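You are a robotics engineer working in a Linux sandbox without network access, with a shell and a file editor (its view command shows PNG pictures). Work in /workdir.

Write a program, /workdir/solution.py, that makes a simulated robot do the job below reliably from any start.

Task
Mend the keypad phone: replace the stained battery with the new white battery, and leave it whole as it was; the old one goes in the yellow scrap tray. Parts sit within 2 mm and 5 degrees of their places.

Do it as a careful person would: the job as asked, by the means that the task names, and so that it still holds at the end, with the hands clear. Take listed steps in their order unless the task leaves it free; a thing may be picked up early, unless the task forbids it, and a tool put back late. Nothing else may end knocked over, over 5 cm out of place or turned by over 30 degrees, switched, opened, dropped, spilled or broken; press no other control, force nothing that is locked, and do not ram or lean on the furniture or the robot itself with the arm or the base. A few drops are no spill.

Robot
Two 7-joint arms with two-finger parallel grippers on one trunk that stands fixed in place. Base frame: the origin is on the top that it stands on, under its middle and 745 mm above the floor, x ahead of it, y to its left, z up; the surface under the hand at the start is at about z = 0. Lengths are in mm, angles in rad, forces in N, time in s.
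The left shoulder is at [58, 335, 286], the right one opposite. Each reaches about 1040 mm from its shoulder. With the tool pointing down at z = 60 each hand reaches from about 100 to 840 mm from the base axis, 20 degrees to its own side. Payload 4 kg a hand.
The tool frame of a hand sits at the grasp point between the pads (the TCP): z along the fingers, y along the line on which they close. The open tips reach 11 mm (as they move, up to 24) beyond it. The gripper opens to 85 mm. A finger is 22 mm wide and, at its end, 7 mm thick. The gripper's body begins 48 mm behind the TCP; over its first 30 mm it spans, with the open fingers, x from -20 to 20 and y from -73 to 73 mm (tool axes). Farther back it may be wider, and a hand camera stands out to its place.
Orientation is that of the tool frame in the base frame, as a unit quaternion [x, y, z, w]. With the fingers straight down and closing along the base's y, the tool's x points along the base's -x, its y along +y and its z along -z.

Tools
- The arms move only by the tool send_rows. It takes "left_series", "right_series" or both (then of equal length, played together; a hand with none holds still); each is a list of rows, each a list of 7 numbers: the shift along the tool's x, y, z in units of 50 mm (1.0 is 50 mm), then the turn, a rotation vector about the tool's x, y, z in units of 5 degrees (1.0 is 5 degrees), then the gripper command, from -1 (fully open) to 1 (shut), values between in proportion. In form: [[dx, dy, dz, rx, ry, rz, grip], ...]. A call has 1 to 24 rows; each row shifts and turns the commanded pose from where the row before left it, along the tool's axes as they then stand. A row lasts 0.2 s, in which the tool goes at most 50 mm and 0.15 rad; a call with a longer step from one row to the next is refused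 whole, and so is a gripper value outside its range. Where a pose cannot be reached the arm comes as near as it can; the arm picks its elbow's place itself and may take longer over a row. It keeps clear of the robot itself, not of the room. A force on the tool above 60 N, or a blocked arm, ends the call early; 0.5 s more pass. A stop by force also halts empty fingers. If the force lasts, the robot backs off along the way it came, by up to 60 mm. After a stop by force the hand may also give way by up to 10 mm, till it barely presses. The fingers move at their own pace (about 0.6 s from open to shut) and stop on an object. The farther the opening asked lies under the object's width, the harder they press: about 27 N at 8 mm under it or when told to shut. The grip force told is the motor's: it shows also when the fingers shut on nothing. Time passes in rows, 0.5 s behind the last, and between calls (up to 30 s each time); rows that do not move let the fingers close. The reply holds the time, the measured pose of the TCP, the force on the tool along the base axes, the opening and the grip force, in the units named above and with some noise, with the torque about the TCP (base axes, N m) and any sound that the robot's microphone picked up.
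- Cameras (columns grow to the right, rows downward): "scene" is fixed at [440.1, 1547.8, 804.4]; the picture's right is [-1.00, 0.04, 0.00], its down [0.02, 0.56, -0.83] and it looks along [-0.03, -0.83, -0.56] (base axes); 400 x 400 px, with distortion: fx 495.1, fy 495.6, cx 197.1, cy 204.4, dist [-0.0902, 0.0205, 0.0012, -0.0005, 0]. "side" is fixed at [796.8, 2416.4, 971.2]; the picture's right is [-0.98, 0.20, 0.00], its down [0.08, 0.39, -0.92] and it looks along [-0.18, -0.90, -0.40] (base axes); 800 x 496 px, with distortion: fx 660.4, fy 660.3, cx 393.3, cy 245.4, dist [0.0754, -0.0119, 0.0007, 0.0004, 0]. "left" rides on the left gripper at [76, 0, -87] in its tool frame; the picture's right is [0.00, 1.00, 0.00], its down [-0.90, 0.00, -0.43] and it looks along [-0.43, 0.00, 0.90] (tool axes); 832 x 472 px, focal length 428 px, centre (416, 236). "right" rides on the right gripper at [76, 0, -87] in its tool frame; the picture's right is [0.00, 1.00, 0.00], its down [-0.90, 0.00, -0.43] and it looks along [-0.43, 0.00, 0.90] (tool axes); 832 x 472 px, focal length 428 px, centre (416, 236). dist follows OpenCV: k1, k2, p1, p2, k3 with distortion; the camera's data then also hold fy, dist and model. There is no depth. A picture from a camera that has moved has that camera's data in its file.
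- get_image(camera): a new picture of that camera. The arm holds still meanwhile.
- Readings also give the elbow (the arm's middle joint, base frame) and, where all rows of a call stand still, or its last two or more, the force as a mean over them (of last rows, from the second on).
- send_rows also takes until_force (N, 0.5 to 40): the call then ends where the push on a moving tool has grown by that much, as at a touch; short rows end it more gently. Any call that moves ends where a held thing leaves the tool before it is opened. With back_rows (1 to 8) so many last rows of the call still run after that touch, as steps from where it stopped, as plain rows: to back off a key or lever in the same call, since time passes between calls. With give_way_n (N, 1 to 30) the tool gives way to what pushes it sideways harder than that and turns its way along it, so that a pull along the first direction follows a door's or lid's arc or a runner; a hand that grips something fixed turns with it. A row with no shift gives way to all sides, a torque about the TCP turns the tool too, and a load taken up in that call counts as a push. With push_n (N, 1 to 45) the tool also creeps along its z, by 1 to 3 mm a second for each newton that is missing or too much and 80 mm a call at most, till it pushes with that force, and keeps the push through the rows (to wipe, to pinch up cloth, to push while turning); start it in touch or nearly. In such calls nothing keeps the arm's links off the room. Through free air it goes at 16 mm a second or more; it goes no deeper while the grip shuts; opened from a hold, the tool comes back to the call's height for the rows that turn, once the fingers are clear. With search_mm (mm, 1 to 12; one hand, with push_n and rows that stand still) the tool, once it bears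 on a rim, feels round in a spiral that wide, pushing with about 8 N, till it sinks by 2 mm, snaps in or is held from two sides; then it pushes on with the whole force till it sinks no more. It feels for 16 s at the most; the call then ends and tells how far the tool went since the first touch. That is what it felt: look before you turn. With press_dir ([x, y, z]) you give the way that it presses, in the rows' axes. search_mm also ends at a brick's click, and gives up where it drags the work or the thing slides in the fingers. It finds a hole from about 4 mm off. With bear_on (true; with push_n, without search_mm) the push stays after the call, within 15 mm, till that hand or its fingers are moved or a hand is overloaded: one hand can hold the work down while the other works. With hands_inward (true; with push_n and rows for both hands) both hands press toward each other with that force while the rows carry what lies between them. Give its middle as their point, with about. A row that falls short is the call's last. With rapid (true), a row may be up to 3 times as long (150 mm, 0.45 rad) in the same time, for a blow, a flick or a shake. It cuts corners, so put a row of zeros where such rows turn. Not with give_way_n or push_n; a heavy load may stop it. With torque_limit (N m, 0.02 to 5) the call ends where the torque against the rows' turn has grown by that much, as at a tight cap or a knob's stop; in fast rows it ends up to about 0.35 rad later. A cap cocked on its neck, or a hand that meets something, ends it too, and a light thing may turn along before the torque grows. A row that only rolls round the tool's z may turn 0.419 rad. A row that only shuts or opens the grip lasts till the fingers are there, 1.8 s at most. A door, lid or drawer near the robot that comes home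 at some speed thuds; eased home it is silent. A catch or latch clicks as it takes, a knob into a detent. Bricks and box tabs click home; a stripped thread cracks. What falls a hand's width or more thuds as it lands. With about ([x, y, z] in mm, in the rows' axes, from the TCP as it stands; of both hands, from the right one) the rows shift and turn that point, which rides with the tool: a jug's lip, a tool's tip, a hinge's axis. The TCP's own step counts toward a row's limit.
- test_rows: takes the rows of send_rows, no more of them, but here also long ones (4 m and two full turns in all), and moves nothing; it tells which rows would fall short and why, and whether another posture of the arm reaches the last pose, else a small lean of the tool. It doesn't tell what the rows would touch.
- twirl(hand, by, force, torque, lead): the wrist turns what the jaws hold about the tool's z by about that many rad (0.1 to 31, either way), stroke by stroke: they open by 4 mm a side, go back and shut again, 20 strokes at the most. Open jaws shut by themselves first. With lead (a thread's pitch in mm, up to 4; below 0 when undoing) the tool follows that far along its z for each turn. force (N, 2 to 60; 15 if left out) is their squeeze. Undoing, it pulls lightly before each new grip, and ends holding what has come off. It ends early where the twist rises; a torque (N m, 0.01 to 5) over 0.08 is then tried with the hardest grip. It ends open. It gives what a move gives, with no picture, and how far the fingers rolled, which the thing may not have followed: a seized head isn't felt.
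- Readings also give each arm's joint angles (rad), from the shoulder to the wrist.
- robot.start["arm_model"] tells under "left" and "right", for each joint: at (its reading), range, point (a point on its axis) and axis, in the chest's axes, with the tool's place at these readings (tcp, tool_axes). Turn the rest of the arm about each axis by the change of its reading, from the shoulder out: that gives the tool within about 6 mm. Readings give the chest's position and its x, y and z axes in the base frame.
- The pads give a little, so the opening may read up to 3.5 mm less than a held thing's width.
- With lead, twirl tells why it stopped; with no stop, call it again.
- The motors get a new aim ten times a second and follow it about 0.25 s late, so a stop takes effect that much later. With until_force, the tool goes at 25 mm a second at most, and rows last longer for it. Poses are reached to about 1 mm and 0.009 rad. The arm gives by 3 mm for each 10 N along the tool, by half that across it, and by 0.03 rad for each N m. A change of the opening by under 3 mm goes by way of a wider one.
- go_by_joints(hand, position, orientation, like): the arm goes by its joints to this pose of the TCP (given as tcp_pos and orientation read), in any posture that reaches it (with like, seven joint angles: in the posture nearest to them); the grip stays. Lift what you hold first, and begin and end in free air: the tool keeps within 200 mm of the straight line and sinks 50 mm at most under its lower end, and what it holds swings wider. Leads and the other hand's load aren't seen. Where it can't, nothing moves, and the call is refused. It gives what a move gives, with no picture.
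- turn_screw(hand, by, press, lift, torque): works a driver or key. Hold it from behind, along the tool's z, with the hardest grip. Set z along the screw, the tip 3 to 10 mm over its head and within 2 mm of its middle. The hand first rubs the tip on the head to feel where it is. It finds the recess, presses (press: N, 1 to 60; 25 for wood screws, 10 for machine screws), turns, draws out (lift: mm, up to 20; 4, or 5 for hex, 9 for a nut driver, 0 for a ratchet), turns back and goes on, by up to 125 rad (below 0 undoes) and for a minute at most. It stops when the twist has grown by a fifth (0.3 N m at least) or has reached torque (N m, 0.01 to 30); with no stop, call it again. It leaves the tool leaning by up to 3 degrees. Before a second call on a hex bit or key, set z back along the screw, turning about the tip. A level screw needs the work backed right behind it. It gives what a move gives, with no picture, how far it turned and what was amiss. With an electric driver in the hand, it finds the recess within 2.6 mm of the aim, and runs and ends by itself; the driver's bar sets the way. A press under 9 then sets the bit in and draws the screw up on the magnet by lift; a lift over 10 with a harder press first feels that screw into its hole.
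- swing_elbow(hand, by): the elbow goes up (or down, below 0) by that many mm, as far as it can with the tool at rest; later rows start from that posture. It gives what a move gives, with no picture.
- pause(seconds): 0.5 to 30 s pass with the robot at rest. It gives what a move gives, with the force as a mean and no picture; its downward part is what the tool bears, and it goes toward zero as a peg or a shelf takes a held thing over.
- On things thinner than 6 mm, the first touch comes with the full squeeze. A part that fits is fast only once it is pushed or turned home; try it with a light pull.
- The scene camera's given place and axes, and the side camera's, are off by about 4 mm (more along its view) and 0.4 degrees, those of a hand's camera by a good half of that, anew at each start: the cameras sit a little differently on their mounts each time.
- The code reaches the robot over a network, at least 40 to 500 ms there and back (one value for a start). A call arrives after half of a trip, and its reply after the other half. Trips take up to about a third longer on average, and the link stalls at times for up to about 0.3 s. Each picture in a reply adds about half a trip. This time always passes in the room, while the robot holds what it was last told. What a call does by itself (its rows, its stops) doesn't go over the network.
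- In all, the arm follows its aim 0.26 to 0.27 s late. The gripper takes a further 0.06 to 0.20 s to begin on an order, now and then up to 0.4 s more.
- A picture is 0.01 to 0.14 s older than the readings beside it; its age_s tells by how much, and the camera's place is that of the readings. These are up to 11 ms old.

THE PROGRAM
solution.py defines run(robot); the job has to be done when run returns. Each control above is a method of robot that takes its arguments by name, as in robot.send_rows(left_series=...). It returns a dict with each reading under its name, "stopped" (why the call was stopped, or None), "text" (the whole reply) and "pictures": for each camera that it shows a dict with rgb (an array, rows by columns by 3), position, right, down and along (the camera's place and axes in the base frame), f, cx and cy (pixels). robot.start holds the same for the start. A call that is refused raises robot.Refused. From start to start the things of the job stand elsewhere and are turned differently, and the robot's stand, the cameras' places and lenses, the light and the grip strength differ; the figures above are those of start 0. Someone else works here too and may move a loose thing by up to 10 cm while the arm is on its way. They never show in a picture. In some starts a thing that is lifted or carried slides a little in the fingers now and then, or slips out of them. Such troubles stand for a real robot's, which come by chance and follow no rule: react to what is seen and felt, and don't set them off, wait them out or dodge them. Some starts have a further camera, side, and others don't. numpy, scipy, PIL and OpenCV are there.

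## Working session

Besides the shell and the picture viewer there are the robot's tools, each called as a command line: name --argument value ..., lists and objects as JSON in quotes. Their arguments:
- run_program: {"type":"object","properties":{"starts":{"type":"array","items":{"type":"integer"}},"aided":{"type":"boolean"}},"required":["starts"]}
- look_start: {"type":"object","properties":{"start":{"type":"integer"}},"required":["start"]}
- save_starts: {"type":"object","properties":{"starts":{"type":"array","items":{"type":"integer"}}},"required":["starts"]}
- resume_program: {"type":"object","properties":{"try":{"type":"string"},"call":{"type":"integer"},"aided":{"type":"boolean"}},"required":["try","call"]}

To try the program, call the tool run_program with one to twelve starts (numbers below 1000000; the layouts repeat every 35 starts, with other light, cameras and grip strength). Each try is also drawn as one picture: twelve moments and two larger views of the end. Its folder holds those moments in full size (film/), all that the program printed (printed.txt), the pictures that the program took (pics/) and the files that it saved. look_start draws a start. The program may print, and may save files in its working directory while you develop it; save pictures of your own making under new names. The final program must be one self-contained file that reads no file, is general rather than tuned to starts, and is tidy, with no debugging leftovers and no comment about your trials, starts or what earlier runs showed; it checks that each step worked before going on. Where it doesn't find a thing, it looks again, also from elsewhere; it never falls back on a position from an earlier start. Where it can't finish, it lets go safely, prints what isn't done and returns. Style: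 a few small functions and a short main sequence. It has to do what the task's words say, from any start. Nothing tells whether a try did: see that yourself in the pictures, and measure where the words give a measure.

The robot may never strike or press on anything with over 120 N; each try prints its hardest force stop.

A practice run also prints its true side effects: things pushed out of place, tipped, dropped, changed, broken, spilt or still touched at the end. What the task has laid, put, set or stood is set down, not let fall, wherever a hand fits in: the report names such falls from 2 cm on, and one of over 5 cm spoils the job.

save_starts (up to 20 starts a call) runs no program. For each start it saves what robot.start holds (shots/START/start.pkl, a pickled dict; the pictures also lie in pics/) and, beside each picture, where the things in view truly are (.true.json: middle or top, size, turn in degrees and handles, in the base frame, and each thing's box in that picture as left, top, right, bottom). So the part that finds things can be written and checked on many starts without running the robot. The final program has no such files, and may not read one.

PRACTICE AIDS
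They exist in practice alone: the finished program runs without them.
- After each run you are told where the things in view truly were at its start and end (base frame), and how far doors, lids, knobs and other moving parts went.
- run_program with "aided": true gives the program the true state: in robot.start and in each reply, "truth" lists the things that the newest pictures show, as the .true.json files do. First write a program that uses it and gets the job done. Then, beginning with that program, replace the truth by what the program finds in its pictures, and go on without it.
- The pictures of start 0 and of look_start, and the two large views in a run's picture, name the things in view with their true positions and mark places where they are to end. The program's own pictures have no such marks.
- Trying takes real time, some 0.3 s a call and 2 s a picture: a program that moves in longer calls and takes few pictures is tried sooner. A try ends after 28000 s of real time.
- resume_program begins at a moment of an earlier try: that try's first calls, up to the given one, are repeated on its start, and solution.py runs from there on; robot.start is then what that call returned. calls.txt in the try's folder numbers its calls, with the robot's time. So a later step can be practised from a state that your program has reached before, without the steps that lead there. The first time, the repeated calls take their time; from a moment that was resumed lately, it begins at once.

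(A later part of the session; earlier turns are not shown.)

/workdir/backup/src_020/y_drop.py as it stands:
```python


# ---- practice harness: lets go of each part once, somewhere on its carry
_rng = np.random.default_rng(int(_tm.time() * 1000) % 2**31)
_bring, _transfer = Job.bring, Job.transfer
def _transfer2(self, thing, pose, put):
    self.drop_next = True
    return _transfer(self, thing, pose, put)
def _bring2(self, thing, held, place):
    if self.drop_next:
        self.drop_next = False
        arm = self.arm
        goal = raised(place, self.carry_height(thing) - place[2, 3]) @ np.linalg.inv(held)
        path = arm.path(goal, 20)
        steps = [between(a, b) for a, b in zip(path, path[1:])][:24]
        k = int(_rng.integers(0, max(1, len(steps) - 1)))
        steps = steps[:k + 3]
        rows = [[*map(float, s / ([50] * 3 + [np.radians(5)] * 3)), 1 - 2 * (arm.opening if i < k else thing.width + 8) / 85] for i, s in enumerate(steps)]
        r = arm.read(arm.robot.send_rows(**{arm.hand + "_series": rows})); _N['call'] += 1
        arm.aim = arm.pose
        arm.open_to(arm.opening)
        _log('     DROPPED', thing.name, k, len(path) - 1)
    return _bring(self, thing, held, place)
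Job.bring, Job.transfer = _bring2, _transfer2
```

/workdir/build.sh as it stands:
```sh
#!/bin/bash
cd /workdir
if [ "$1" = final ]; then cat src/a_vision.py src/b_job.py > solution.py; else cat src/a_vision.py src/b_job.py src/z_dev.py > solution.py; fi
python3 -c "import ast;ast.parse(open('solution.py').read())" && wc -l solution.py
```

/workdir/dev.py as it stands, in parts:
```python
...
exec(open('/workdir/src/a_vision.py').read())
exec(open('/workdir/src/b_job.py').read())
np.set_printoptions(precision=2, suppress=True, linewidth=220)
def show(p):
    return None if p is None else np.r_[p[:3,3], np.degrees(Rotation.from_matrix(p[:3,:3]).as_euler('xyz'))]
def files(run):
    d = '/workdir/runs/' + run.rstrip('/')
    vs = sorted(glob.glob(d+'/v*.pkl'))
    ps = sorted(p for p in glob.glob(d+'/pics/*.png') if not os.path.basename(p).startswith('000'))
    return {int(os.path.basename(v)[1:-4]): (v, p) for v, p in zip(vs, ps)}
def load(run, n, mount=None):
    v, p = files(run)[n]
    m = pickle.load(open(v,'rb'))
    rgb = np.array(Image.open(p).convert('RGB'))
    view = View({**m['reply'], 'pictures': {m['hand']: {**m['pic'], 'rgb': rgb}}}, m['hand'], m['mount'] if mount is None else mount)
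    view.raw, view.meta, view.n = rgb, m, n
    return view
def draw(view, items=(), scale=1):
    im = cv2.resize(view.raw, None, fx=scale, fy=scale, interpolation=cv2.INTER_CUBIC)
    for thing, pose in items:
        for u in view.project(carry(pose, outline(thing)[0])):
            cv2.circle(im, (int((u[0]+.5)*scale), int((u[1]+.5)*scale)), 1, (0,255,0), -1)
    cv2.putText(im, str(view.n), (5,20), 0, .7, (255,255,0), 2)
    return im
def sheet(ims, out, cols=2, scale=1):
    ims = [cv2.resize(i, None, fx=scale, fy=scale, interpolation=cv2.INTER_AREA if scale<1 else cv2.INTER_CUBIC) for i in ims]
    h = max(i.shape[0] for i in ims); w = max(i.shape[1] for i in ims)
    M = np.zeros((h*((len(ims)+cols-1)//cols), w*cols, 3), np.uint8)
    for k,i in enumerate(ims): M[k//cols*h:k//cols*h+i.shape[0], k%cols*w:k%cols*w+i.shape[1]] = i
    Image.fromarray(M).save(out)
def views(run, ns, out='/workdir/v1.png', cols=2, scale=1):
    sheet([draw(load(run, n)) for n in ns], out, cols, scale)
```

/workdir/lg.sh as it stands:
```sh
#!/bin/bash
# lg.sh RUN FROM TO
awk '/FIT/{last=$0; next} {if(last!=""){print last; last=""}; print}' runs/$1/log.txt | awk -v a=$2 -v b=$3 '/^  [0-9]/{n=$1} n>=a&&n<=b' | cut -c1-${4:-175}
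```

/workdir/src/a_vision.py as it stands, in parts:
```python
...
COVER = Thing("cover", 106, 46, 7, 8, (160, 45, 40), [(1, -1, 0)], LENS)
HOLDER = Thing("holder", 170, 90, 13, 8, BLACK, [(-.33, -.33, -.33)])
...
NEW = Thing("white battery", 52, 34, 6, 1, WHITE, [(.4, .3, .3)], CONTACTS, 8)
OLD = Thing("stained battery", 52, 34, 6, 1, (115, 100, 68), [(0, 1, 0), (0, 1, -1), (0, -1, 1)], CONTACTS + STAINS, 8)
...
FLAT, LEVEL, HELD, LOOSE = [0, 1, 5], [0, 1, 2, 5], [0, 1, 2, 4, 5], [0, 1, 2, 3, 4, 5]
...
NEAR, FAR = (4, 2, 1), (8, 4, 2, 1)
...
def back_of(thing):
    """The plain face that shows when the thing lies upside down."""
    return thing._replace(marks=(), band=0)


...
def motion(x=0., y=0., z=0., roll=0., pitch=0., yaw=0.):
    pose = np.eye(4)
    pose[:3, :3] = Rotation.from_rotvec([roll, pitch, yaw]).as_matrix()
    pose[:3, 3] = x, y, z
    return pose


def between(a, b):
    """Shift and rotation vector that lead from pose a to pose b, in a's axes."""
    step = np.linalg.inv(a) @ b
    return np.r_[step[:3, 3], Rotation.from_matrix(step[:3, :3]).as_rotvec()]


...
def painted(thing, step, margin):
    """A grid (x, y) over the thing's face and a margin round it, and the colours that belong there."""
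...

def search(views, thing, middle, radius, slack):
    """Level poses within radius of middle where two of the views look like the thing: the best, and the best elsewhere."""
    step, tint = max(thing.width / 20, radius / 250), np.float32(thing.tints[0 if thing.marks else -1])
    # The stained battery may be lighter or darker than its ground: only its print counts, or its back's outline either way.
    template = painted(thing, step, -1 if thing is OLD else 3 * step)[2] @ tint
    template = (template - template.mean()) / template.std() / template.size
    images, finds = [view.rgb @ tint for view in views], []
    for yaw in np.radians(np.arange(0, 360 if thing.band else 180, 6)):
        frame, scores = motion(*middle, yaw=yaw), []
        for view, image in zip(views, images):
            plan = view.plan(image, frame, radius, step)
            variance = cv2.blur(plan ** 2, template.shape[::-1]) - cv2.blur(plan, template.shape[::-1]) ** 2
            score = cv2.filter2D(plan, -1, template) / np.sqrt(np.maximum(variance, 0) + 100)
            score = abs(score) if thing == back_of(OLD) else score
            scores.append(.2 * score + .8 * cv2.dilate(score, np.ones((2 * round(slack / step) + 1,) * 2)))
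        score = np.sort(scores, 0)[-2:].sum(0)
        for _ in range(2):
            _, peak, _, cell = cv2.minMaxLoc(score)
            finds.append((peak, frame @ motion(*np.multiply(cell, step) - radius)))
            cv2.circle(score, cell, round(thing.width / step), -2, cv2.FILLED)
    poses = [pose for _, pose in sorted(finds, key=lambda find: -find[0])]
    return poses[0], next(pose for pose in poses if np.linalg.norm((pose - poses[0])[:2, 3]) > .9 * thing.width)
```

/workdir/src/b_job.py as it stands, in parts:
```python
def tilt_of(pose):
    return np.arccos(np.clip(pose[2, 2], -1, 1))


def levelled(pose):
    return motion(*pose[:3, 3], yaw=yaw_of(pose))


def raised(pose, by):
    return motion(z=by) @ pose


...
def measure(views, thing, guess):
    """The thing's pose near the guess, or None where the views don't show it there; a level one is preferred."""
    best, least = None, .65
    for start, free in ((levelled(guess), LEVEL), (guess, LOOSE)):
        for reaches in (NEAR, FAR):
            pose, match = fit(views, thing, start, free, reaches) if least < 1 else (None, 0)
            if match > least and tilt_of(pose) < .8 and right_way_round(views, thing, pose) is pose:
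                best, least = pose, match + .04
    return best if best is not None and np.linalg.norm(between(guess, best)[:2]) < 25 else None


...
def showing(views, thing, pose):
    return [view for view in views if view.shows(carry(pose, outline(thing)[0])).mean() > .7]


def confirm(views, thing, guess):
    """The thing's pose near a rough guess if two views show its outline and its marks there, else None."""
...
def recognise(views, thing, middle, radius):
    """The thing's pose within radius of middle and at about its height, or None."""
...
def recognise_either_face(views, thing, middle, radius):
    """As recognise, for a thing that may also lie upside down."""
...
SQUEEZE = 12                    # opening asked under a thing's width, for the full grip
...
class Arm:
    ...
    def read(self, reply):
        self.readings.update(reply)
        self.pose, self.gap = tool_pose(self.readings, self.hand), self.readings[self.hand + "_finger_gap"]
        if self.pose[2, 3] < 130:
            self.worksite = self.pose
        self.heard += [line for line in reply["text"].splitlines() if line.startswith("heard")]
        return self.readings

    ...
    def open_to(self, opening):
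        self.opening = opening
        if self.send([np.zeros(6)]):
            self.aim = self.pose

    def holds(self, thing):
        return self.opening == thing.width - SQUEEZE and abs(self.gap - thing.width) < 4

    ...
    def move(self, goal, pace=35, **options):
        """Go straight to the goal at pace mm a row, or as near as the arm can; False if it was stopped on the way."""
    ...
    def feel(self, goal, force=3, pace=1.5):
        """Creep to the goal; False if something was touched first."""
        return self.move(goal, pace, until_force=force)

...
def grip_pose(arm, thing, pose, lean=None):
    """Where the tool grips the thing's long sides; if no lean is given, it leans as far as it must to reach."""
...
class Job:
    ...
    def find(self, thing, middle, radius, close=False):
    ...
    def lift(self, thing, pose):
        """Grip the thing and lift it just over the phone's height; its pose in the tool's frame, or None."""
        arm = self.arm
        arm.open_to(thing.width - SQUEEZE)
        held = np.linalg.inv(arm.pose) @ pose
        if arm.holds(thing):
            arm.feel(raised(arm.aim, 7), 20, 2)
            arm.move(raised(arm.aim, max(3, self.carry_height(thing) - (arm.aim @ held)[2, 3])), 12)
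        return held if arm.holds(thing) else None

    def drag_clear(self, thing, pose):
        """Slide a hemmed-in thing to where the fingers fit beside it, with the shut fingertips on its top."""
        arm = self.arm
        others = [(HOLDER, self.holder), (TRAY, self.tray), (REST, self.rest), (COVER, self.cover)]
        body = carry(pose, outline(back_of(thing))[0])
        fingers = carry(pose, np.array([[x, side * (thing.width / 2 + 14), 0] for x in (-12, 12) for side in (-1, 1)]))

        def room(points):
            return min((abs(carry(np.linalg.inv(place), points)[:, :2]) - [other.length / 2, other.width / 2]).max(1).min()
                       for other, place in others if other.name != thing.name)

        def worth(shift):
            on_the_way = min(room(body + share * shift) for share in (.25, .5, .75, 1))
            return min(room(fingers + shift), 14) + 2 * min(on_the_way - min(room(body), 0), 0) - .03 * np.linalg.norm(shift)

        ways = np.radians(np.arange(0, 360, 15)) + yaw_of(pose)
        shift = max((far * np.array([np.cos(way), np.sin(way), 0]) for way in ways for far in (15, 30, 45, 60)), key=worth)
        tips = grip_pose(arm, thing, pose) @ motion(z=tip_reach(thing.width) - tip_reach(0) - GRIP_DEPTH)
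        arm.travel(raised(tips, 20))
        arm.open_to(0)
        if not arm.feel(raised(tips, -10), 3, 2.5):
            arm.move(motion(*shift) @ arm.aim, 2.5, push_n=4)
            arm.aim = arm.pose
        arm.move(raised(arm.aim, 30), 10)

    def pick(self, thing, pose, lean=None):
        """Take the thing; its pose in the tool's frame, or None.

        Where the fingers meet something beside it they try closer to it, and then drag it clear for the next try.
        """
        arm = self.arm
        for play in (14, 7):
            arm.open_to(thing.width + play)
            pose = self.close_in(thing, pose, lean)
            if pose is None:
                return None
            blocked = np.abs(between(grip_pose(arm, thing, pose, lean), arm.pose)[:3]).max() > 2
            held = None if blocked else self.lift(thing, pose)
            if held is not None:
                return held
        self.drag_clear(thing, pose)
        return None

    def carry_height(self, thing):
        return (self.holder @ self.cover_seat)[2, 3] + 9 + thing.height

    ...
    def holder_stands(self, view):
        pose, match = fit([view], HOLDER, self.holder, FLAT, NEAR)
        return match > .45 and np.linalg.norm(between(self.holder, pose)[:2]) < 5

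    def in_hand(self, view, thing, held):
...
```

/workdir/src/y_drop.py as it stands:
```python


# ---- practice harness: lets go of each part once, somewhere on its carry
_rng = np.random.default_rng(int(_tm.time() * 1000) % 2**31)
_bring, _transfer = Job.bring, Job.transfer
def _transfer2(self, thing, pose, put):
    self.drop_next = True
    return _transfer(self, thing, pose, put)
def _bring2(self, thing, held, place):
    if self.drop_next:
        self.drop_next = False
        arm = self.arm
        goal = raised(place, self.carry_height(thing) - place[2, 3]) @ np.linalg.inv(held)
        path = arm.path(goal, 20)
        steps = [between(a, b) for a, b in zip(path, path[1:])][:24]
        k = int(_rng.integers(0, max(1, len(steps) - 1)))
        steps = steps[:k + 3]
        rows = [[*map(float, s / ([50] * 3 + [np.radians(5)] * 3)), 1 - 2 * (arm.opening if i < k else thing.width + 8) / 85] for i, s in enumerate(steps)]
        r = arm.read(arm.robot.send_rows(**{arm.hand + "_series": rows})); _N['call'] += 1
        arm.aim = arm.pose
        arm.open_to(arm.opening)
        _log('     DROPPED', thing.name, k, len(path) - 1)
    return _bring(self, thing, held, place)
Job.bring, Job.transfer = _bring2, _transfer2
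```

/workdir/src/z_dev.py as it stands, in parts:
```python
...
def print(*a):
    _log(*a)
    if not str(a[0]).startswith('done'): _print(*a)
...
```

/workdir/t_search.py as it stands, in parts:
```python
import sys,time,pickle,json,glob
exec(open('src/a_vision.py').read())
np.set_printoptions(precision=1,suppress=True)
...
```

View /workdir/v1.png

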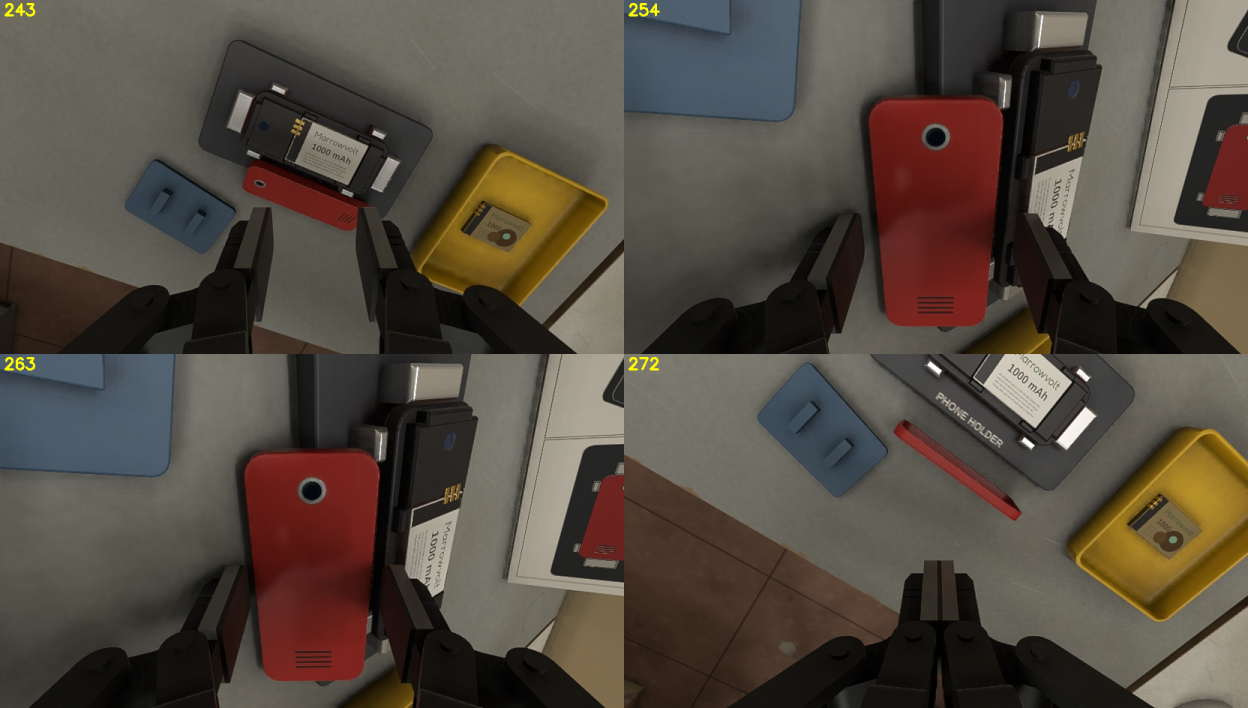

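```bash
cd /workdir && python3 - <<'E'
p='src/b_job.py'
s=open(p).read()
def rep(a,b):
    global s
    assert s.count(a)==1, a
    s=s.replace(a,b)
rep('''    for start, free in ((levelled(guess), LEVEL), (guess, LOOSE)):
        for reaches in (NEAR, FAR):
''','''    for start, free, needed in ((levelled(guess), LEVEL, .65), (guess, LOOSE, .8)):
        for reaches in (NEAR, FAR):
''')
rep("best, least = None, .65","best, least = None, 0")
rep("if match > least and tilt_of","if match > max(least, needed) and tilt_of")
rep('''        """Grip the thing and lift it just over the phone's height; its pose in the tool's frame, or None."""
        arm = self.arm
        arm.open_to(thing.width - SQUEEZE)
        held = np.linalg.inv(arm.pose) @ pose
        if arm.holds(thing):
            arm.feel(raised(arm.aim, 7), 20, 2)
            arm.move(raised(arm.aim, max(3, self.carry_height(thing) - (arm.aim @ held)[2, 3])), 12)
''','''        """Lift the gripped thing just over the phone's height; its pose in the tool's frame, or None if it slips out."""
        arm = self.arm
        held = np.linalg.inv(arm.pose) @ pose
        arm.feel(raised(arm.aim, 7), 20, 2)
        arm.move(raised(arm.aim, max(3, self.carry_height(thing) - (arm.aim @ held)[2, 3])), 12)
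''')
rep('''        for play in (14, 7):
''','''        for play, shortfall in ((14, 2), (7, 3)):
''')
rep('''            blocked = np.abs(between(grip_pose(arm, thing, pose, lean), arm.pose)[:3]).max() > 2
            held = None if blocked else self.lift(thing, pose)
            if held is not None:
                return held
''','''            if np.abs(between(grip_pose(arm, thing, pose, lean), arm.pose)[:3]).max() < shortfall:
                arm.open_to(thing.width - SQUEEZE)
                if arm.holds(thing):
                    return self.lift(thing, pose)
''')
rep("tips = grip_pose(arm, thing, pose) @","tips = grip_pose(arm, thing, levelled(pose)) @")
rep('''        return match > .45 and np.linalg.norm(between(self.holder, pose)[:2]) < 5
''','''        return match > .45 and np.linalg.norm(between(self.holder, pose)[[0, 1, 5]] * [1, 1, 150]) < 2.5
''')
open(p,'w').write(s)
p='src/a_vision.py'
s=open(p).read()
rep('''    images, finds = [view.rgb @ tint for view in views], []
''','''    images, finds = [view.rgb @ tint - np.median(view.rgb @ tint) for view in views], []
''')
open(p,'w').write(s)
E
cat t_search.py; cat > t_holder.py <<'E'
from dev import *
import re, sys
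from multiprocessing import Pool
def one(d):
    run=d.split('/')[-1]; L=open(d+'/log.txt').read()
    c=re.findall(r"CAL \[(.*?)\] \['\[(.*?)\]', '\[(.*?)\]'\]", L)
    if not c: return None
    h=np.array(c[-1][2].split(),float)
    out=[]
    sets=[[int(x) for x in re.findall(r'(\d+) LOOK find<survey',L)][:2],[int(x) for x in re.findall(r'(\d+) LOOK overview',L)][:2],
          [int(x) for x in re.findall(r'(\d+) LOOK find<find_holder',L)][:2],[int(x) for x in re.findall(r'(\d+) LOOK find<find_again',L)][:2]]
    for ns in sets:
        if len(ns)<2: out.append('-'); continue
        p=recognise([load(run,n) for n in ns],HOLDER,h[:3]+[30,-40,0],180)
        out.append(None if p is None else (round(float(np.hypot(*(p[:2,3]-h[:2]))),1), round(float((show(p)[5]-h[5]+90)%180-90),1)))
    return run,out
if __name__=='__main__':
    with Pool(2) as P:
        for r in P.imap(one,sorted(glob.glob('/workdir/runs/024_*')+glob.glob('/workdir/runs/017_*'))): print(r,flush=True)
E
time python3 t_holder.py
```

```text
import sys,time,pickle,json,glob
exec(open('src/a_vision.py').read())
np.set_printoptions(precision=1,suppress=True)
for s in range(35):
    st=pickle.load(open(f'shots/{s}/start.pkl','rb'))
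    th={}
    for f in glob.glob(f'shots/{s}/pics/*.true.json'):
        for t in json.load(open(f))['things']: th[t['name']]=t
    out=[]
    for cams in (['scene','left','right'], list(st['pictures'])):
        views=[View(st,c) for c in cams]
        t0=time.time()
        p,q=search(views,COVER,(450,0,38),900,12)
        out += [p[:2,3]-th['keypad phone']['centre'][:2], round((np.degrees(yaw_of(p))-th['keypad phone']['yaw']+90)%180-90)]
        if 'side' not in st['pictures']: break
    print(s, *out, round(time.time()-t0,1), th['red battery cover']['centre'][2] if 'red battery cover' in th else None, flush=True)
('017_start34', [None, '-', '-', None])
('017_start35', [None, '-', '-', None])
('017_start36', [None, '-', '-', None])
('017_start37', [None, '-', '-', '-'])
('017_start38', [None, '-', '-', '-'])
('017_start39', [None, '-', '-', '-'])
('017_start40', [None, '-', '-', '-'])
('017_start41', [None, '-', '-', '-'])
('017_start42', [None, '-', '-', '-'])
('017_start43', [None, '-', '-', '-'])
('017_start44', [None, '-', '-', None])
('017_start45', [None, '-', '-', '-'])
('024_start0', [None, None, '-', None])
('024_start1', [None, None, '-', None])
('024_start10', [None, None, '-', None])
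('024_start11', [None, None, '-', None])
('024_start12', [None, None, None, None])
('024_start13', [None, None, '-', None])
('024_start2', [None, None, '-', None])
('024_start29', [None, None, '-', None])
('024_start3', [None, None, '-', None])
('024_start5', [None, None, '-', None])
('024_start7', [None, None, '-', None])
('024_start8', [None, None, '-', None])
real	0m58.960s
user	1m49.164s
sys	0m1.180s
```

```bash
cd /workdir && python3 - <<'E'
from dev import *
vs=[load('024_start12',n) for n in (261,263)]
mid=np.array([463,520,13.9])
for g in search(vs,HOLDER,mid,180,4): print(show(g))
true=motion(462,522,13.9,yaw=np.radians(47))
print(len(showing(vs,HOLDER,true)), show(confirm(vs,HOLDER,true)))
thing=HOLDER; step=max(thing.width/20,180/250); tint=np.float32(thing.tints[-1])
template=painted(thing,step,3*step)[2]@tint; template=(template-template.mean())/template.std()/template.size
ims=[]
for v in vs:
    im=v.rgb@tint; im=im-np.median(im)
    plan=v.plan(im,motion(*mid,yaw=np.radians(48)),180,step)
    var=cv2.blur(plan**2,template.shape[::-1])-cv2.blur(plan,template.shape[::-1])**2
    sc=cv2.filter2D(plan,-1,template)/np.sqrt(np.maximum(var,0)+100)
    print(sc[40,40],sc.max())
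    ims+=[np.dstack([np.clip(plan+128,0,255)]*3).astype(np.uint8),np.dstack([np.clip(sc*200+128,0,255)]*3).astype(np.uint8)]
sheet(ims,'v1.png',4,3.5)
E
```

```text
[356.62 344.26  13.9    0.     0.    30.  ]
[314.5 592.   13.9   0.    0.    0. ]
2 [462.04 520.98  14.53   0.     0.    47.04]
0.00946124 0.34946808
-0.03276762 0.64030147
```

View /workdir/v1.png

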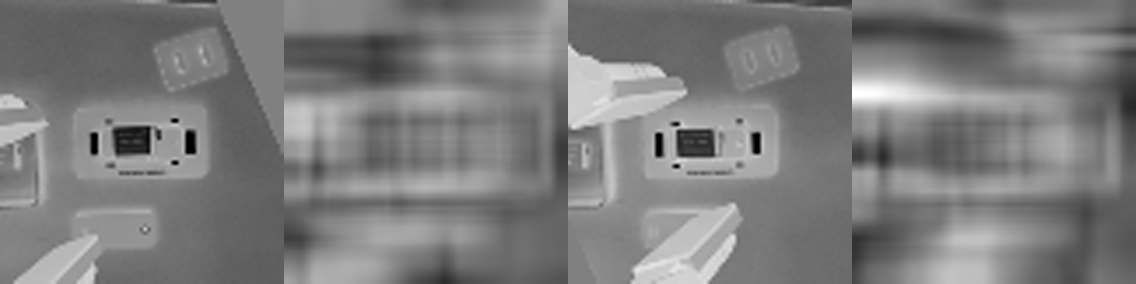

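```bash
cd /workdir && python3 - <<'E'
p='src/a_vision.py'
s=open(p).read()
a='''    images, finds = [view.rgb @ tint - np.median(view.rgb @ tint) for view in views], []
'''
b='''    images, finds = [view.rgb @ tint - np.median(view.rgb @ tint) for view in views], []
    if thing is HOLDER:     # its shiny clamps would outweigh its dull plate
        images = [cv2.dilate(image.clip(0, 30), np.ones((3, 3))) for image in images]
'''
s=s.replace(a,b)
open(p,'w').write(s)
E
time python3 t_holder.py
```

```text
('017_start34', [None, '-', '-', None])
('017_start35', [None, '-', '-', (1.0, -0.0)])
('017_start36', [None, '-', '-', (0.8, 0.0)])
('017_start37', [None, '-', '-', '-'])
('017_start38', [None, '-', '-', '-'])
('017_start39', [None, '-', '-', '-'])
('017_start40', [None, '-', '-', '-'])
('017_start41', [None, '-', '-', '-'])
('017_start42', [None, '-', '-', '-'])
('017_start43', [None, '-', '-', '-'])
('017_start44', [None, '-', '-', None])
('017_start45', [(3.1, 0.1), '-', '-', '-'])
('024_start0', [None, None, '-', None])
('024_start1', [None, None, '-', None])
('024_start10', [(3.1, -0.2), None, '-', None])
('024_start11', [None, None, '-', None])
('024_start12', [None, None, (1.6, 2.0), (0.5, 0.0)])
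('024_start13', [None, None, '-', None])
('024_start2', [None, None, '-', None])
('024_start29', [None, None, '-', None])
('024_start3', [None, None, '-', None])
('024_start5', [None, None, '-', None])
('024_start7', [None, None, '-', None])
('024_start8', [None, None, '-', None])
real	1m12.891s
user	2m16.924s
sys	0m0.992s
```

```bash
cd /workdir && cat > t_holder2.py <<'E'
from dev import *
import re, sys
from multiprocessing import Pool
def search2(views, thing, middle, radius, slack):
    step, tint = max(thing.width / 20, radius / 250), np.float32(thing.tints[-1])
    def rim(a): return np.tanh((a - cv2.GaussianBlur(a, (0, 0), 1.5)) / 3)
    template = rim(painted(thing, step, 3 * step)[2] @ tint)
    template = (template - template.mean()) / template.std() / template.size
    images, finds = [view.rgb @ tint - np.median(view.rgb @ tint) for view in views], []
    for yaw in np.radians(np.arange(0, 180, 6)):
        frame, scores = motion(*middle, yaw=yaw), []
        for view, image in zip(views, images):
            score = cv2.filter2D(rim(view.plan(image, frame, radius, step)), -1, template)
            scores.append(.2 * score + .8 * cv2.dilate(score, np.ones((2 * round(slack / step) + 1,) * 2)))
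        score = np.sort(scores, 0)[-2:].sum(0)
        for _ in range(2):
            _, peak, _, cell = cv2.minMaxLoc(score)
            finds.append((peak, frame @ motion(*np.multiply(cell, step) - radius)))
            cv2.circle(score, cell, round(thing.width / step), -2, cv2.FILLED)
    finds.sort(key=lambda find: -find[0])
    second = next(f for f in finds if np.linalg.norm((f[1] - finds[0][1])[:2, 3]) > .9 * thing.width)
    return finds[0], second
def one(d):
    run=d.split('/')[-1]; L=open(d+'/log.txt').read()
    c=re.findall(r"CAL \[(.*?)\] \['\[(.*?)\]', '\[(.*?)\]'\]", L)
    h=np.array(c[-1][2].split(),float); H=motion(*h[:3],yaw=np.radians(h[5]))
    out=[]
    sets=[[int(x) for x in re.findall(r'(\d+) LOOK find<survey',L)][:2],[int(x) for x in re.findall(r'(\d+) LOOK overview',L)][-2:],
          [int(x) for x in re.findall(r'(\d+) LOOK find<find_holder',L)][:2]]
    for ns in sets:
        if len(ns)<2: continue
        vs=[load(run,n) for n in ns]
        a,b=search2(vs,HOLDER,h[:3]+[30,-40,0],180,4)
        def err(p): return None if p is None else (round(float(np.hypot(*(p[:2,3]-h[:2]))),1), round(float((show(p)[5]-h[5]+90)%180-90),1))
        out.append((len(showing(vs,HOLDER,H)), err(a[1]), round(a[0],2), round(b[0],2), err(confirm(vs,HOLDER,a[1]))))
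    return run,out
if __name__=='__main__':
    with Pool(2) as P:
        for r in P.imap(one,sorted(glob.glob('/workdir/runs/024_*')+glob.glob('/workdir/runs/017_*'))): print(r,flush=True)
E
time python3 t_holder2.py
```

```text
('017_start34', [(2, (8.6, 3.2), 0.66, 0.5, (3.0, 0.1))])
('017_start35', [(2, (299.7, 9.1), 0.97, 0.66, None)])
('017_start36', [(2, (225.8, -3.1), 0.65, 0.58, None)])
('017_start37', [(2, (273.9, -21.1), 0.81, 0.61, None)])
('017_start38', [(2, (255.2, 15.0), 0.78, 0.73, None)])
('017_start39', [(2, (264.8, -9.1), 0.62, 0.59, None)])
('017_start40', [(2, (237.1, -3.1), 0.72, 0.57, None)])
('017_start41', [(2, (266.3, -45.1), 0.61, 0.57, None)])
('017_start42', [(2, (4.1, 3.0), 0.61, 0.54, (1.7, -0.0))])
('017_start43', [(2, (293.9, -80.9), 0.65, 0.59, None)])
('017_start44', [(2, (289.9, 21.1), 0.75, 0.65, None)])
('017_start45', [(2, (5.6, 3.1), 0.65, 0.56, (3.1, 0.1))])
('024_start0', [(2, (296.8, 9.0), 0.94, 0.59, None), (2, (299.7, 9.0), 0.87, 0.65, None)])
('024_start1', [(2, (225.8, -2.8), 0.81, 0.61, None), (2, (225.8, -2.8), 0.65, 0.58, None)])
('024_start10', [(2, (8.6, 2.7), 0.67, 0.62, (3.1, -0.2)), (2, (0.3, -3.3), 0.62, 0.5, (1.0, -0.0))])
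('024_start11', [(2, (300.9, 27.1), 0.87, 0.57, None), (2, (303.9, 27.1), 1.03, 0.59, None)])
('024_start12', [(2, (292.8, 14.9), 0.79, 0.65, None), (2, (4.1, 2.9), 0.63, 0.59, (0.7, -0.0)), (2, (286.2, 8.9), 0.71, 0.6, None)])
('024_start13', [(2, (237.1, -3.0), 0.76, 0.76, None), (2, (235.1, -3.0), 0.82, 0.8, None)])
('024_start2', [(2, (273.9, -21.1), 0.78, 0.65, None), (2, (278.9, -21.1), 1.02, 0.59, None)])
('024_start29', [(2, (277.4, -38.8), 0.7, 0.7, None), (2, (274.7, 69.2), 0.68, 0.64, None)])
('024_start3', [(2, (255.2, 15.0), 0.8, 0.63, None), (2, (253.2, 15.0), 0.97, 0.71, None)])
('024_start5', [(2, (237.1, -3.0), 0.7, 0.66, None), (2, (229.7, -15.0), 0.68, 0.58, None)])
('024_start7', [(2, (5.6, 3.0), 0.61, 0.53, (3.5, 0.0)), (2, (257.6, -9.0), 0.65, 0.62, None)])
('024_start8', [(2, (4.1, 3.1), 0.61, 0.46, (3.0, 0.7)), (2, (5.6, 3.1), 0.59, 0.52, (0.7, -0.0))])
real	0m16.887s
user	0m30.452s
sys	0m1.300s
```

```bash
cd /workdir && sed -i 's/-1, template)$/-1, template, borderType=cv2.BORDER_CONSTANT)/' t_holder2.py && time python3 t_holder2.py
```

```text
('017_start34', [(2, (8.6, 3.2), 0.66, 0.35, (3.0, 0.1))])
('017_start35', [(2, (5.6, 3.1), 0.63, 0.44, (3.6, 0.1))])
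('017_start36', [(2, (6.6, 2.9), 0.58, 0.39, (2.0, -0.1))])
('017_start37', [(2, (0.8, 2.9), 0.61, 0.42, (1.6, 0.1))])
('017_start38', [(2, (0.8, 3.0), 0.59, 0.42, (0.7, 0.1))])
('017_start39', [(2, (4.1, 2.9), 0.59, 0.39, (2.8, 0.1))])
('017_start40', [(2, (0.8, 2.9), 0.57, 0.37, (0.8, 0.4))])
('017_start41', [(2, (5.2, 2.9), 0.57, 0.35, (0.8, -0.2))])
('017_start42', [(2, (4.1, 3.0), 0.61, 0.47, (1.7, -0.0))])
('017_start43', [(2, (0.8, 3.1), 0.59, 0.38, (3.8, 0.3))])
('017_start44', [(2, (4.1, 3.1), 0.65, 0.36, (1.0, 0.2))])
('017_start45', [(2, (5.6, 3.1), 0.65, 0.47, (3.1, 0.1))])
('024_start0', [(2, (5.6, 3.0), 0.59, 0.43, (1.4, 0.1)), (2, (5.6, 3.0), 0.55, 0.39, (0.6, 0.0))])
('024_start1', [(2, (0.8, 3.2), 0.61, 0.38, (1.8, -0.1)), (2, (5.2, 3.2), 0.58, 0.37, (0.4, -0.0))])
('024_start10', [(2, (8.6, 2.7), 0.67, 0.48, (3.1, -0.2)), (2, (0.3, -3.3), 0.62, 0.45, (1.0, -0.0))])
('024_start11', [(2, (4.1, 3.1), 0.57, 0.38, (2.9, 0.2)), (2, (4.1, 3.1), 0.59, 0.35, (0.1, 0.0))])
('024_start12', [(2, (3.9, 2.9), 0.65, 0.43, (4.8, 0.1)), (2, (4.1, 2.9), 0.63, 0.38, (0.7, -0.0)), (2, (8.7, -3.1), 0.6, 0.36, (1.6, 2.0))])
('024_start13', [(2, (3.9, 3.0), 0.63, 0.41, (2.8, 0.2)), (2, (0.8, 3.0), 0.62, 0.43, (0.3, -0.0))])
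('024_start2', [(2, (5.6, 2.9), 0.65, 0.4, (2.7, 0.0)), (2, (4.1, 2.9), 0.57, 0.42, (0.6, 0.0))])
('024_start29', [(2, (5.6, 3.2), 0.58, 0.39, (3.8, 0.3)), (2, (0.3, -2.8), 0.58, 0.37, (0.5, 0.0))])
('024_start3', [(2, (5.6, 3.0), 0.63, 0.41, (2.3, 0.1)), (2, (0.8, 3.0), 0.61, 0.49, (0.3, -0.1))])
('024_start5', [(2, (4.1, 3.0), 0.66, 0.4, (2.7, 0.3)), (2, (4.2, -3.0), 0.58, 0.35, (0.5, -0.1))])
('024_start7', [(2, (5.6, 3.0), 0.61, 0.46, (3.5, 0.0)), (2, (0.8, 3.0), 0.62, 0.58, (0.4, -0.0))])
('024_start8', [(2, (4.1, 3.1), 0.61, 0.38, (3.0, 0.7)), (2, (5.6, 3.1), 0.59, 0.44, (0.7, -0.0))])
real	0m14.047s
user	0m25.279s
sys	0m0.994s
```

```bash
cd /workdir && python3 - <<'E'
p='src/a_vision.py'
s=open(p).read()
old=s[s.index("def search(views"):s.index("        score = np.sort(scores, 0)[-2:].sum(0)")]
new='''def search(views, thing, middle, radius, slack):
    """Level poses within radius of middle where two of the views look like the thing: the best, and the best elsewhere.

    Of the dull holder with its shiny clamps only the rim counts. The stained battery may be lighter
    or darker than its ground, so only its print counts, or its back's outline either way.
    """
    def telling(plan):
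        return 30 * np.tanh((plan - cv2.GaussianBlur(plan, (0, 0), 1.5)) / 3) if thing is HOLDER else plan

    step, tint = max(thing.width / 20, radius / 250), np.float32(thing.tints[0 if thing.marks else -1])
    template = telling(painted(thing, step, -1 if thing is OLD else 3 * step)[2] @ tint)
    template = (template - template.mean()) / template.std() / template.size
    images, finds = [view.rgb @ tint - np.median(view.rgb @ tint) for view in views], []
    for yaw in np.radians(np.arange(0, 360 if thing.band else 180, 6)):
        frame, scores = motion(*middle, yaw=yaw), []
        for view, image in zip(views, images):
            plan = telling(view.plan(image, frame, radius, step))
            variance = cv2.blur(plan ** 2, template.shape[::-1]) - cv2.blur(plan, template.shape[::-1]) ** 2
            score = cv2.filter2D(plan, -1, template, borderType=cv2.BORDER_CONSTANT) / np.sqrt(variance.clip(0) + 100)
            score = abs(score) if thing == back_of(OLD) else score
            scores.append(.2 * score + .8 * cv2.dilate(score, np.ones((2 * round(slack / step) + 1,) * 2)))
'''
s=s.replace(old,new)
open(p,'w').write(s)
E
python3 t_holder.py; python3 t_search.py | cut -c1-100
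```

```text
('017_start34', [(3.0, 0.1), '-', '-', None])
('017_start35', [(3.6, 0.1), '-', '-', None])
('017_start36', [(2.0, -0.1), '-', '-', None])
('017_start37', [(1.6, 0.1), '-', '-', '-'])
('017_start38', [(0.7, 0.1), '-', '-', '-'])
('017_start39', [(2.8, 0.1), '-', '-', '-'])
('017_start40', [(0.8, 0.4), '-', '-', '-'])
('017_start41', [(0.8, -0.2), '-', '-', '-'])
('017_start42', [(1.7, -0.0), '-', '-', '-'])
('017_start43', [(3.8, 0.3), '-', '-', '-'])
('017_start44', [(1.0, 0.2), '-', '-', None])
('017_start45', [(3.1, 0.1), '-', '-', '-'])
('024_start0', [(1.4, 0.1), (1.3, -0.0), '-', None])
('024_start1', [(1.8, -0.1), (0.3, -0.0), '-', None])
('024_start10', [(3.1, -0.2), (0.7, -0.0), '-', None])
('024_start11', [(2.9, 0.2), (0.8, -0.1), '-', None])
('024_start12', [(4.8, 0.1), (0.9, -0.1), (1.6, 2.0), None])
('024_start13', [(2.8, 0.2), (0.5, -0.1), '-', None])
('024_start2', [(2.7, 0.0), (1.0, -0.1), '-', None])
('024_start29', [(3.8, 0.3), (1.1, -0.0), '-', None])
('024_start3', [(2.3, 0.1), (0.2, -0.0), '-', None])
('024_start5', [(2.7, 0.3), (1.1, -0.0), '-', None])
('024_start7', [(3.5, 0.0), (0.8, -0.1), '-', None])
('024_start8', [(3.0, 0.7), (1.4, 0.0), '-', None])
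Still running in the background as job /tmp/bash_jobs.1000/3e24076d2c0f (pid 6437).
```

```bash
cd /workdir && cat > t_again.py <<'E'
# replays every find_again of the given runs on the saved pictures and compares with the logged truth
from dev import *
import re, sys
from multiprocessing import Pool
TH={'cover':COVER,'white battery':NEW,'stained battery':OLD}
def one(d):
    run=d.split('/')[-1]; L=open(d+'/log.txt').read().split('\n'); out=[]; ns=[]
    for l in L:
        m=re.match(r'\s+(\d+) LOOK find<find_again',l)
        if m: ns.append(int(m[1]))
        m=re.match(r'\s+FOUND (cover|white battery|stained battery) \[(.*?)\] TRUE \[(.*?)\] (\S+) (\S+)',l)
        if m and ns:
            thing=TH[m[1]]; t=np.array(m[3].split(','),float); vs=[load(run,n) for n in ns]
            mid=np.r_[vs[0].tool[:2,3],21]; p=None
            for k in range(2,len(vs)+1):
                p=recognise_either_face(vs[max(0,k-3):k],thing,mid,180)
                if p is not None: break
            if p is None: out.append(f'{ns[0]}:{m[1][0]}:MISS(tilt {m[5]})')
            else:
                c=(p@motion(z=-thing.height/2))[:3,3]; e=np.linalg.norm(c-t); dt=np.degrees(tilt_of(p))-float(m[5])
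                out.append(f'{m[1][0]}{k}/{len(vs)}'+(f'(err {e:.0f} tilt {dt:.0f} n{ns[0]})' if e>4 or abs(dt)>8 else ''))
        if 'FOUND' in l: ns=[]
    return run,' '.join(out)
if __name__=='__main__':
    with Pool(2) as P:
        for r in P.imap(one,sorted(sum((glob.glob(f'/workdir/runs/{a}_*') for a in sys.argv[1:]),[]))): print(*r,flush=True)
E
time python3 t_again.py 021 024
```

```text
021_start1 c2/2 c2/2 s2/2 s6/6(err 7 tilt -4 n99) s2/2
021_start21 c2/2 83:s:MISS(tilt 18) 88:s:MISS(tilt 18) w2/2 c2/2 c2/2 c2/2
021_start22 c2/2 80:s:MISS(tilt 18) 85:s:MISS(tilt 18) w2/2 c2/2
021_start23 c2/2 81:s:MISS(tilt 11) 86:s:MISS(tilt 11) w2/2(err 2 tilt 9 n126) w2/2 c2/2
021_start24 c2/2 81:s:MISS(tilt 18) 86:s:MISS(tilt 18) 97:s:MISS(tilt 18) 144:w:MISS(tilt 26) c2/2
021_start26 c2/2 80:s:MISS(tilt 34) 87:s:MISS(tilt 34) 100:s:MISS(tilt 34) 111:s:MISS(tilt 34) 122:s:MISS(tilt 34) 133:s:MISS(tilt 34) 171:w:MISS(tilt 0) w2/2 c2/2
021_start27 c2/2 83:s:MISS(tilt 18) 88:s:MISS(tilt 18) 126:w:MISS(tilt 0) 153:w:MISS(tilt 7) c2/2
021_start28 c2/2 c2/2 90:s:MISS(tilt 0) 95:s:MISS(tilt 0) w2/2 w2/2 w2/2 c2/2
021_start29 c2/2 82:s:MISS(tilt 2) 87:s:MISS(tilt 2) w2/2 c2/2 c2/2 c2/2 c2/2
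021_start30 c2/2 c2/2 94:s:MISS(tilt 8) 99:s:MISS(tilt 8) 110:s:MISS(tilt 8) 147:w:MISS(tilt 15) c2/2
021_start31 c2/2 82:s:MISS(tilt 0) w2/2 c2/2
021_start6 c2/2 81:s:MISS(tilt 0) 86:s:MISS(tilt 0) w2/2 w2/2 w2/2 c3/3 c2/2
024_start0 c2/2 c3/3 s2/2 s2/2 w2/2 c2/2
024_start1 c2/3 88:s:MISS(tilt 9) 93:s:MISS(tilt 9) w2/2 c5/6
024_start10 c2/2 81:s:MISS(tilt 19) 88:s:MISS(tilt 19) w2/2 c2/2
Still running in the background as job /tmp/bash_jobs.1000/422ef6530d29 (pid 6465).
```

```bash
cd /workdir && kill -- -$(cat /tmp/bash_jobs.1000/422ef6530d29/pid); tail -36 /tmp/bash_jobs.1000/3e24076d2c0f/stdout; python3 - <<'E'
from dev import *
vs=[load('021_start28',n) for n in (90,92)]
mid=np.r_[vs[0].tool[:2,3],21]; print(mid)
for g in search(vs,OLD,mid,180,4): print(show(g), show(confirm(vs,OLD,g)))
print(len(files('021_start28')), len(glob.glob('runs/021_start28/v*.pkl')), len(glob.glob('runs/021_start28/pics/*.png')))
sheet([draw(v) for v in vs],'v1.png',2,.75)
E
./lg.sh 021_start28 88 93; ls runs/021_start28/pics | head -70 | tr '\n' ' '
```

```text
('024_start8', [(3.0, 0.7), (1.4, 0.0), '-', None])
0 [0.5 0.7] 3 [0.5 0.7] 3 9.7 35.0
1 [0.2 3.8] 3 [-2.2  1.2] 3 12.3 35.0
2 [-3.7 -3. ] -3 [-3.7 -3. ] -3 10.9 35.0
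3 [-4.6  0.5] 3 [-4.6  0.5] 3 13.8 35.0
4 [ 1.3 -3.3] -3 [ 1.3 -3.3] -3 11.4 35.0
5 [0.5 0.7] 3 [0.5 0.7] 3 12.6 35.0
6 [-3.2  1.2] 3 [-2.   3.4] -3 11.9 35.0
7 [-1.1 -0.6] -3 [-1.1 -0.6] -3 11.1 35.0
8 [ 3.2 -1.7] 3 [ 3.2 -1.7] 3 12.3 35.0
9 [ 0.8 -4.4] 3 [ 0.8 -4.4] 3 9.4 35.0
10 [0.5 0.7] 3 [0.5 0.7] 3 10.8 35.0
11 [5.6 1. ] 3 [5.6 1. ] 3 12.5 35.0
12 [-3.7 -3. ] -3 [-3.7 -3. ] -3 10.9 35.0
13 [5.3 6.1] 3 [5.3 6.1] 3 12.4 35.0
14 [-1.1 -0.6] -3 [-1.1 -0.6] -3 12.5 35.0
15 [-1.3 -5.7] -3 [-1.1 -0.6] -3 13.6 35.0
16 [-1.9 -2. ] 3 [7.7 8.7] 3 11.6 35.0
17 [-2.2  3.1] 3 [-2.2  3.1] 3 12.5 35.0
18 [0.5 0.7] 3 [0.5 0.7] 3 12.6 35.0
19 [1.6 1.8] -3 [1.6 1.8] -3 12.3 35.0
20 [-1.1 -0.6] -3 [-1.1 -0.6] -3 14.8 35.0
21 [-3.5  2.1] -3 [-1.1 -0.6] -3 13.9 35.0
22 [ 3.2 -1.7] 3 [ 3.2 -1.7] 3 13.6 35.0
23 [4.3 4.2] -3 [4.3 4.2] -3 14.7 35.0
24 [0.5 0.7] 3 [0.5 0.7] 3 12.6 35.0
25 [-5.9  4.7] -3 [-1.1 -0.6] -3 15.6 35.0
26 [ 1.3 -3.3] -3 [ 1.3 -3.3] -3 25.6 35.0
27 [-1.3 -5.7] -3 [-1.3 -5.7] -3 26.0 35.0
28 [-1.1 -0.6] -3 [-1.1 -0.6] -3 15.5 35.0
29 [ 0.8 -4.4] 3 [ 0.8 -4.4] 3 17.3 35.0
30 [-0.8  4.5] -3 [-0.8  4.5] -3 14.1 35.0
31 [7.  6.6] -3 [7.  6.6] -3 24.8 35.0
32 [-3.7 -3. ] -3 [-3.7 -3. ] -3 14.6 35.0
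33 [0.5 0.7] 3 [0.5 0.7] 3 13.5 35.0
34 [0.5 0.7] 3 [ 3.2 -1.7] 3 22.0 35.0
[325.4 396.8  21. ]
[227.85 210.75  21.     0.     0.   -78.  ] None
[246.14 242.54  21.     0.     0.   -96.  ] None
75 75 79
  88 t184.7 travel<find<find_again<scrap_old n3 325.0 397.1 170.2 -0.1 0.0 45.2 f 0 gap 21.8 
  89 t187.9 travel<find<find_again<scrap_old n11 325.4 396.8 168.9 -0.1 -2.5 -32.6 f 1 gap 21.8 
  90 LOOK find<find_again<scrap_old 
  91 t192.1 travel<find<find_again<scrap_old n12 325.8 396.7 168.6 0.1 -2.4 59.0 f 1 gap 21.8 
  92 LOOK find<find_again<scrap_old 
     FIT stained battery [90, 92] free4 match 1.00 [364.62 432.95 33.78 0.00 0.00 45.80] TRUE [365.0, 433.0, 31.0] -134.0 0
     FOUND stained battery [364.62 432.95 33.78 0.00 0.00 45.80] TRUE [365.0, 433.0, 31.0] -134.0 0
  93 LOOK locate<scrap_old 
     FIT tray [93] free6 match 0.92 [324.69 395.96 28.29 -0.08 0.02 45.09] TRUE [325.0, 396.0, 14.0] -135.0 0
000_left.json 000_left.png 000_right.json 000_right.png 000_scene.json 000_scene.png 000_side.json 000_side.png 005_left.json 005_left.png 007_left.json 007_left.png 011_left.json 011_left.png 015_left.json 015_left.png 018_left.json 018_left.png 021_left.json 021_left.png 025_left.json 025_left.png 029_left.json 029_left.png 031_left.json 031_left.png 033_left.json 033_left.png 036_left.json 036_left.png 041_left.json 041_left.png 044_left.json 044_left.png 046_left.json 046_left.png 056_left.json 056_left.png 059_left.json 059_left.png 064_left.json 064_left.png 068_left.json 068_left.png 070_left.json 070_left.png 075_left.json 075_left.png 077_left.json 077_left.png 082_left.json 082_left.png 093_left.json 093_left.png 098_left.json 098_left.png 100_left.json 100_left.png 102_left.json 102_left.png 112_left.json 112_left.png 114_left.json 114_left.png 115_left.json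 115_left.png 118_left.json 118_left.png 120_left.json 120_left.png 
```

View /workdir/v1.png

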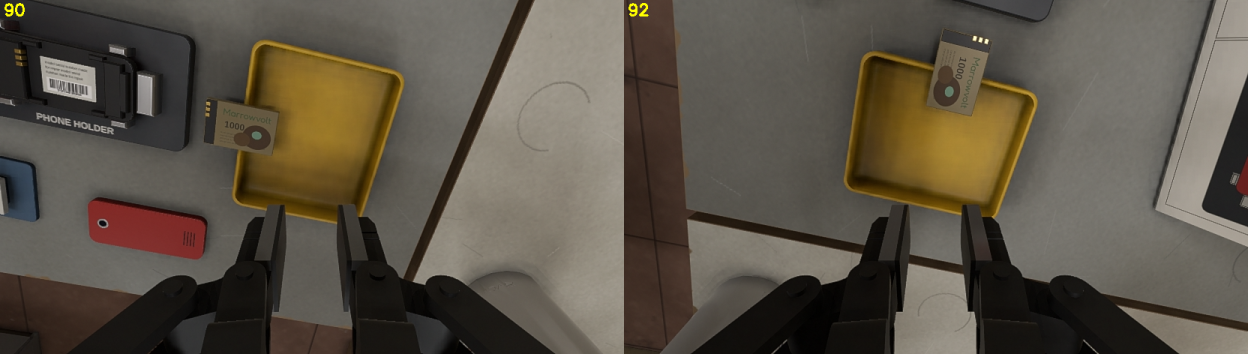

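```bash
cd /workdir && python3 - <<'E'
p='src/a_vision.py'
s=open(p).read()
old=s[s.index("            variance = cv2.blur(plan ** 2"):s.index("            score = abs(score) if thing == back_of(OLD)")]
new='''            mean, square = (cv2.blur(plan ** n, template.shape[::-1], borderType=cv2.BORDER_CONSTANT) for n in (1, 2))
            score = cv2.filter2D(plan, -1, template, borderType=cv2.BORDER_CONSTANT) / np.sqrt(abs(square - mean ** 2) + 100)
'''
s=s.replace(old,new)
open(p,'w').write(s)
E
time timeout 570 python3 t_again.py 021 024
```

```text
021_start1 c2/2 c2/2 s2/2 s6/6(err 7 tilt -4 n99) s2/2
021_start21 c2/2 s2/2 s2/2 w2/2 c2/2 c2/2 c2/2
021_start22 c2/2 s2/2 s2/2 w2/2 c2/2
021_start23 c2/2 s2/2 s2/2 w2/2(err 2 tilt 9 n126) w2/2 c2/2
021_start24 c2/2 81:s:MISS(tilt 18) 86:s:MISS(tilt 18) s4/4(err 3 tilt -18 n97) 144:w:MISS(tilt 26) c2/2
021_start26 c2/2 s3/3 s3/3 s2/2 s2/2 s2/2 s2/2 w2/2 w2/2 c2/2
021_start27 c2/2 s2/2 s2/2 w2/2 w2/2 c2/2
021_start28 c2/2 c2/2 s2/2 s2/2 w2/2 w2/2 w2/2 c2/2
021_start29 c2/2 s2/2 s2/2 w2/2 c2/2 c2/2 c2/2 c2/2
021_start30 c2/2 c2/2 s2/2 s2/2 s2/2 w2/2 c2/2
021_start31 c2/2 s2/2 w2/2 c2/2
021_start6 c2/2 s2/2 s2/2 w2/2 w2/2 w2/2 c3/3 c2/2
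024_start0 c2/2 c3/3 s2/2 s2/2 w2/2 c2/2
024_start1 c2/3 s2/2 s2/2 w2/2 c5/6
024_start10 c2/2 s3/3 s2/3 w2/2 c2/2
024_start11 c2/2 s7/7(err 14 tilt -46 n91) 111:s:MISS(tilt 46)
024_start12 c2/2 s2/2 s2/2 w2/2 w3/3 w2/2
024_start13 c2/2 s2/2 s2/2 w2/2 c2/2
024_start2 c2/2 s3/4 s3/7 w2/2 c2/2
024_start29 c2/2 c2/2 s3/3 w2/2 c2/2
024_start3 c2/2 s2/2 s2/2 w3/3 w2/2 w2/2 c2/2
real	9m30.024s
user	0m0.935s
sys	0m0.153s
```

```bash
cd /workdir && python3 - <<'E'
p='src/b_job.py'
s=open(p).read()
s=s.replace("(guess, LOOSE, .8)):","(guess, LOOSE, .65 if views[1:] else .8)):")
open(p,'w').write(s)
E
python3 t_holder.py | cut -c1-70; ./build.sh && cat src/y_drop.py >> solution.py
```

```text
('017_start34', [(3.0, 0.1), '-', '-', None])
('017_start35', [(3.6, 0.1), '-', '-', None])
('017_start36', [(2.0, -0.1), '-', '-', None])
('017_start37', [(1.6, 0.1), '-', '-', '-'])
('017_start38', [(0.7, 0.1), '-', '-', '-'])
('017_start39', [(2.8, 0.1), '-', '-', '-'])
('017_start40', [(0.8, 0.4), '-', '-', '-'])
('017_start41', [(0.8, -0.2), '-', '-', '-'])
('017_start42', [(1.7, -0.0), '-', '-', '-'])
('017_start43', [(3.8, 0.3), '-', '-', '-'])
('017_start44', [(1.0, 0.2), '-', '-', None])
('017_start45', [(3.1, 0.1), '-', '-', '-'])
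('024_start0', [(1.4, 0.1), (1.3, -0.0), '-', None])
('024_start1', [(1.8, -0.1), (0.3, -0.0), '-', None])
('024_start10', [(3.1, -0.2), (0.7, -0.0), '-', None])
('024_start11', [(2.9, 0.2), (0.8, -0.1), '-', None])
('024_start12', [(4.8, 0.1), (0.9, -0.1), (1.6, 2.0), None])
('024_start13', [(2.8, 0.2), (0.5, -0.1), '-', None])
('024_start2', [(2.7, 0.0), (1.0, -0.1), '-', None])
('024_start29', [(3.8, 0.3), (1.1, -0.0), '-', None])
('024_start3', [(2.3, 0.1), (0.2, -0.0), '-', None])
('024_start5', [(2.7, 0.3), (1.1, -0.0), '-', None])
('024_start7', [(3.5, 0.0), (0.8, -0.1), '-', None])
('024_start8', [(3.0, 0.7), (1.4, 0.0), '-', None])
892 solution.py
```

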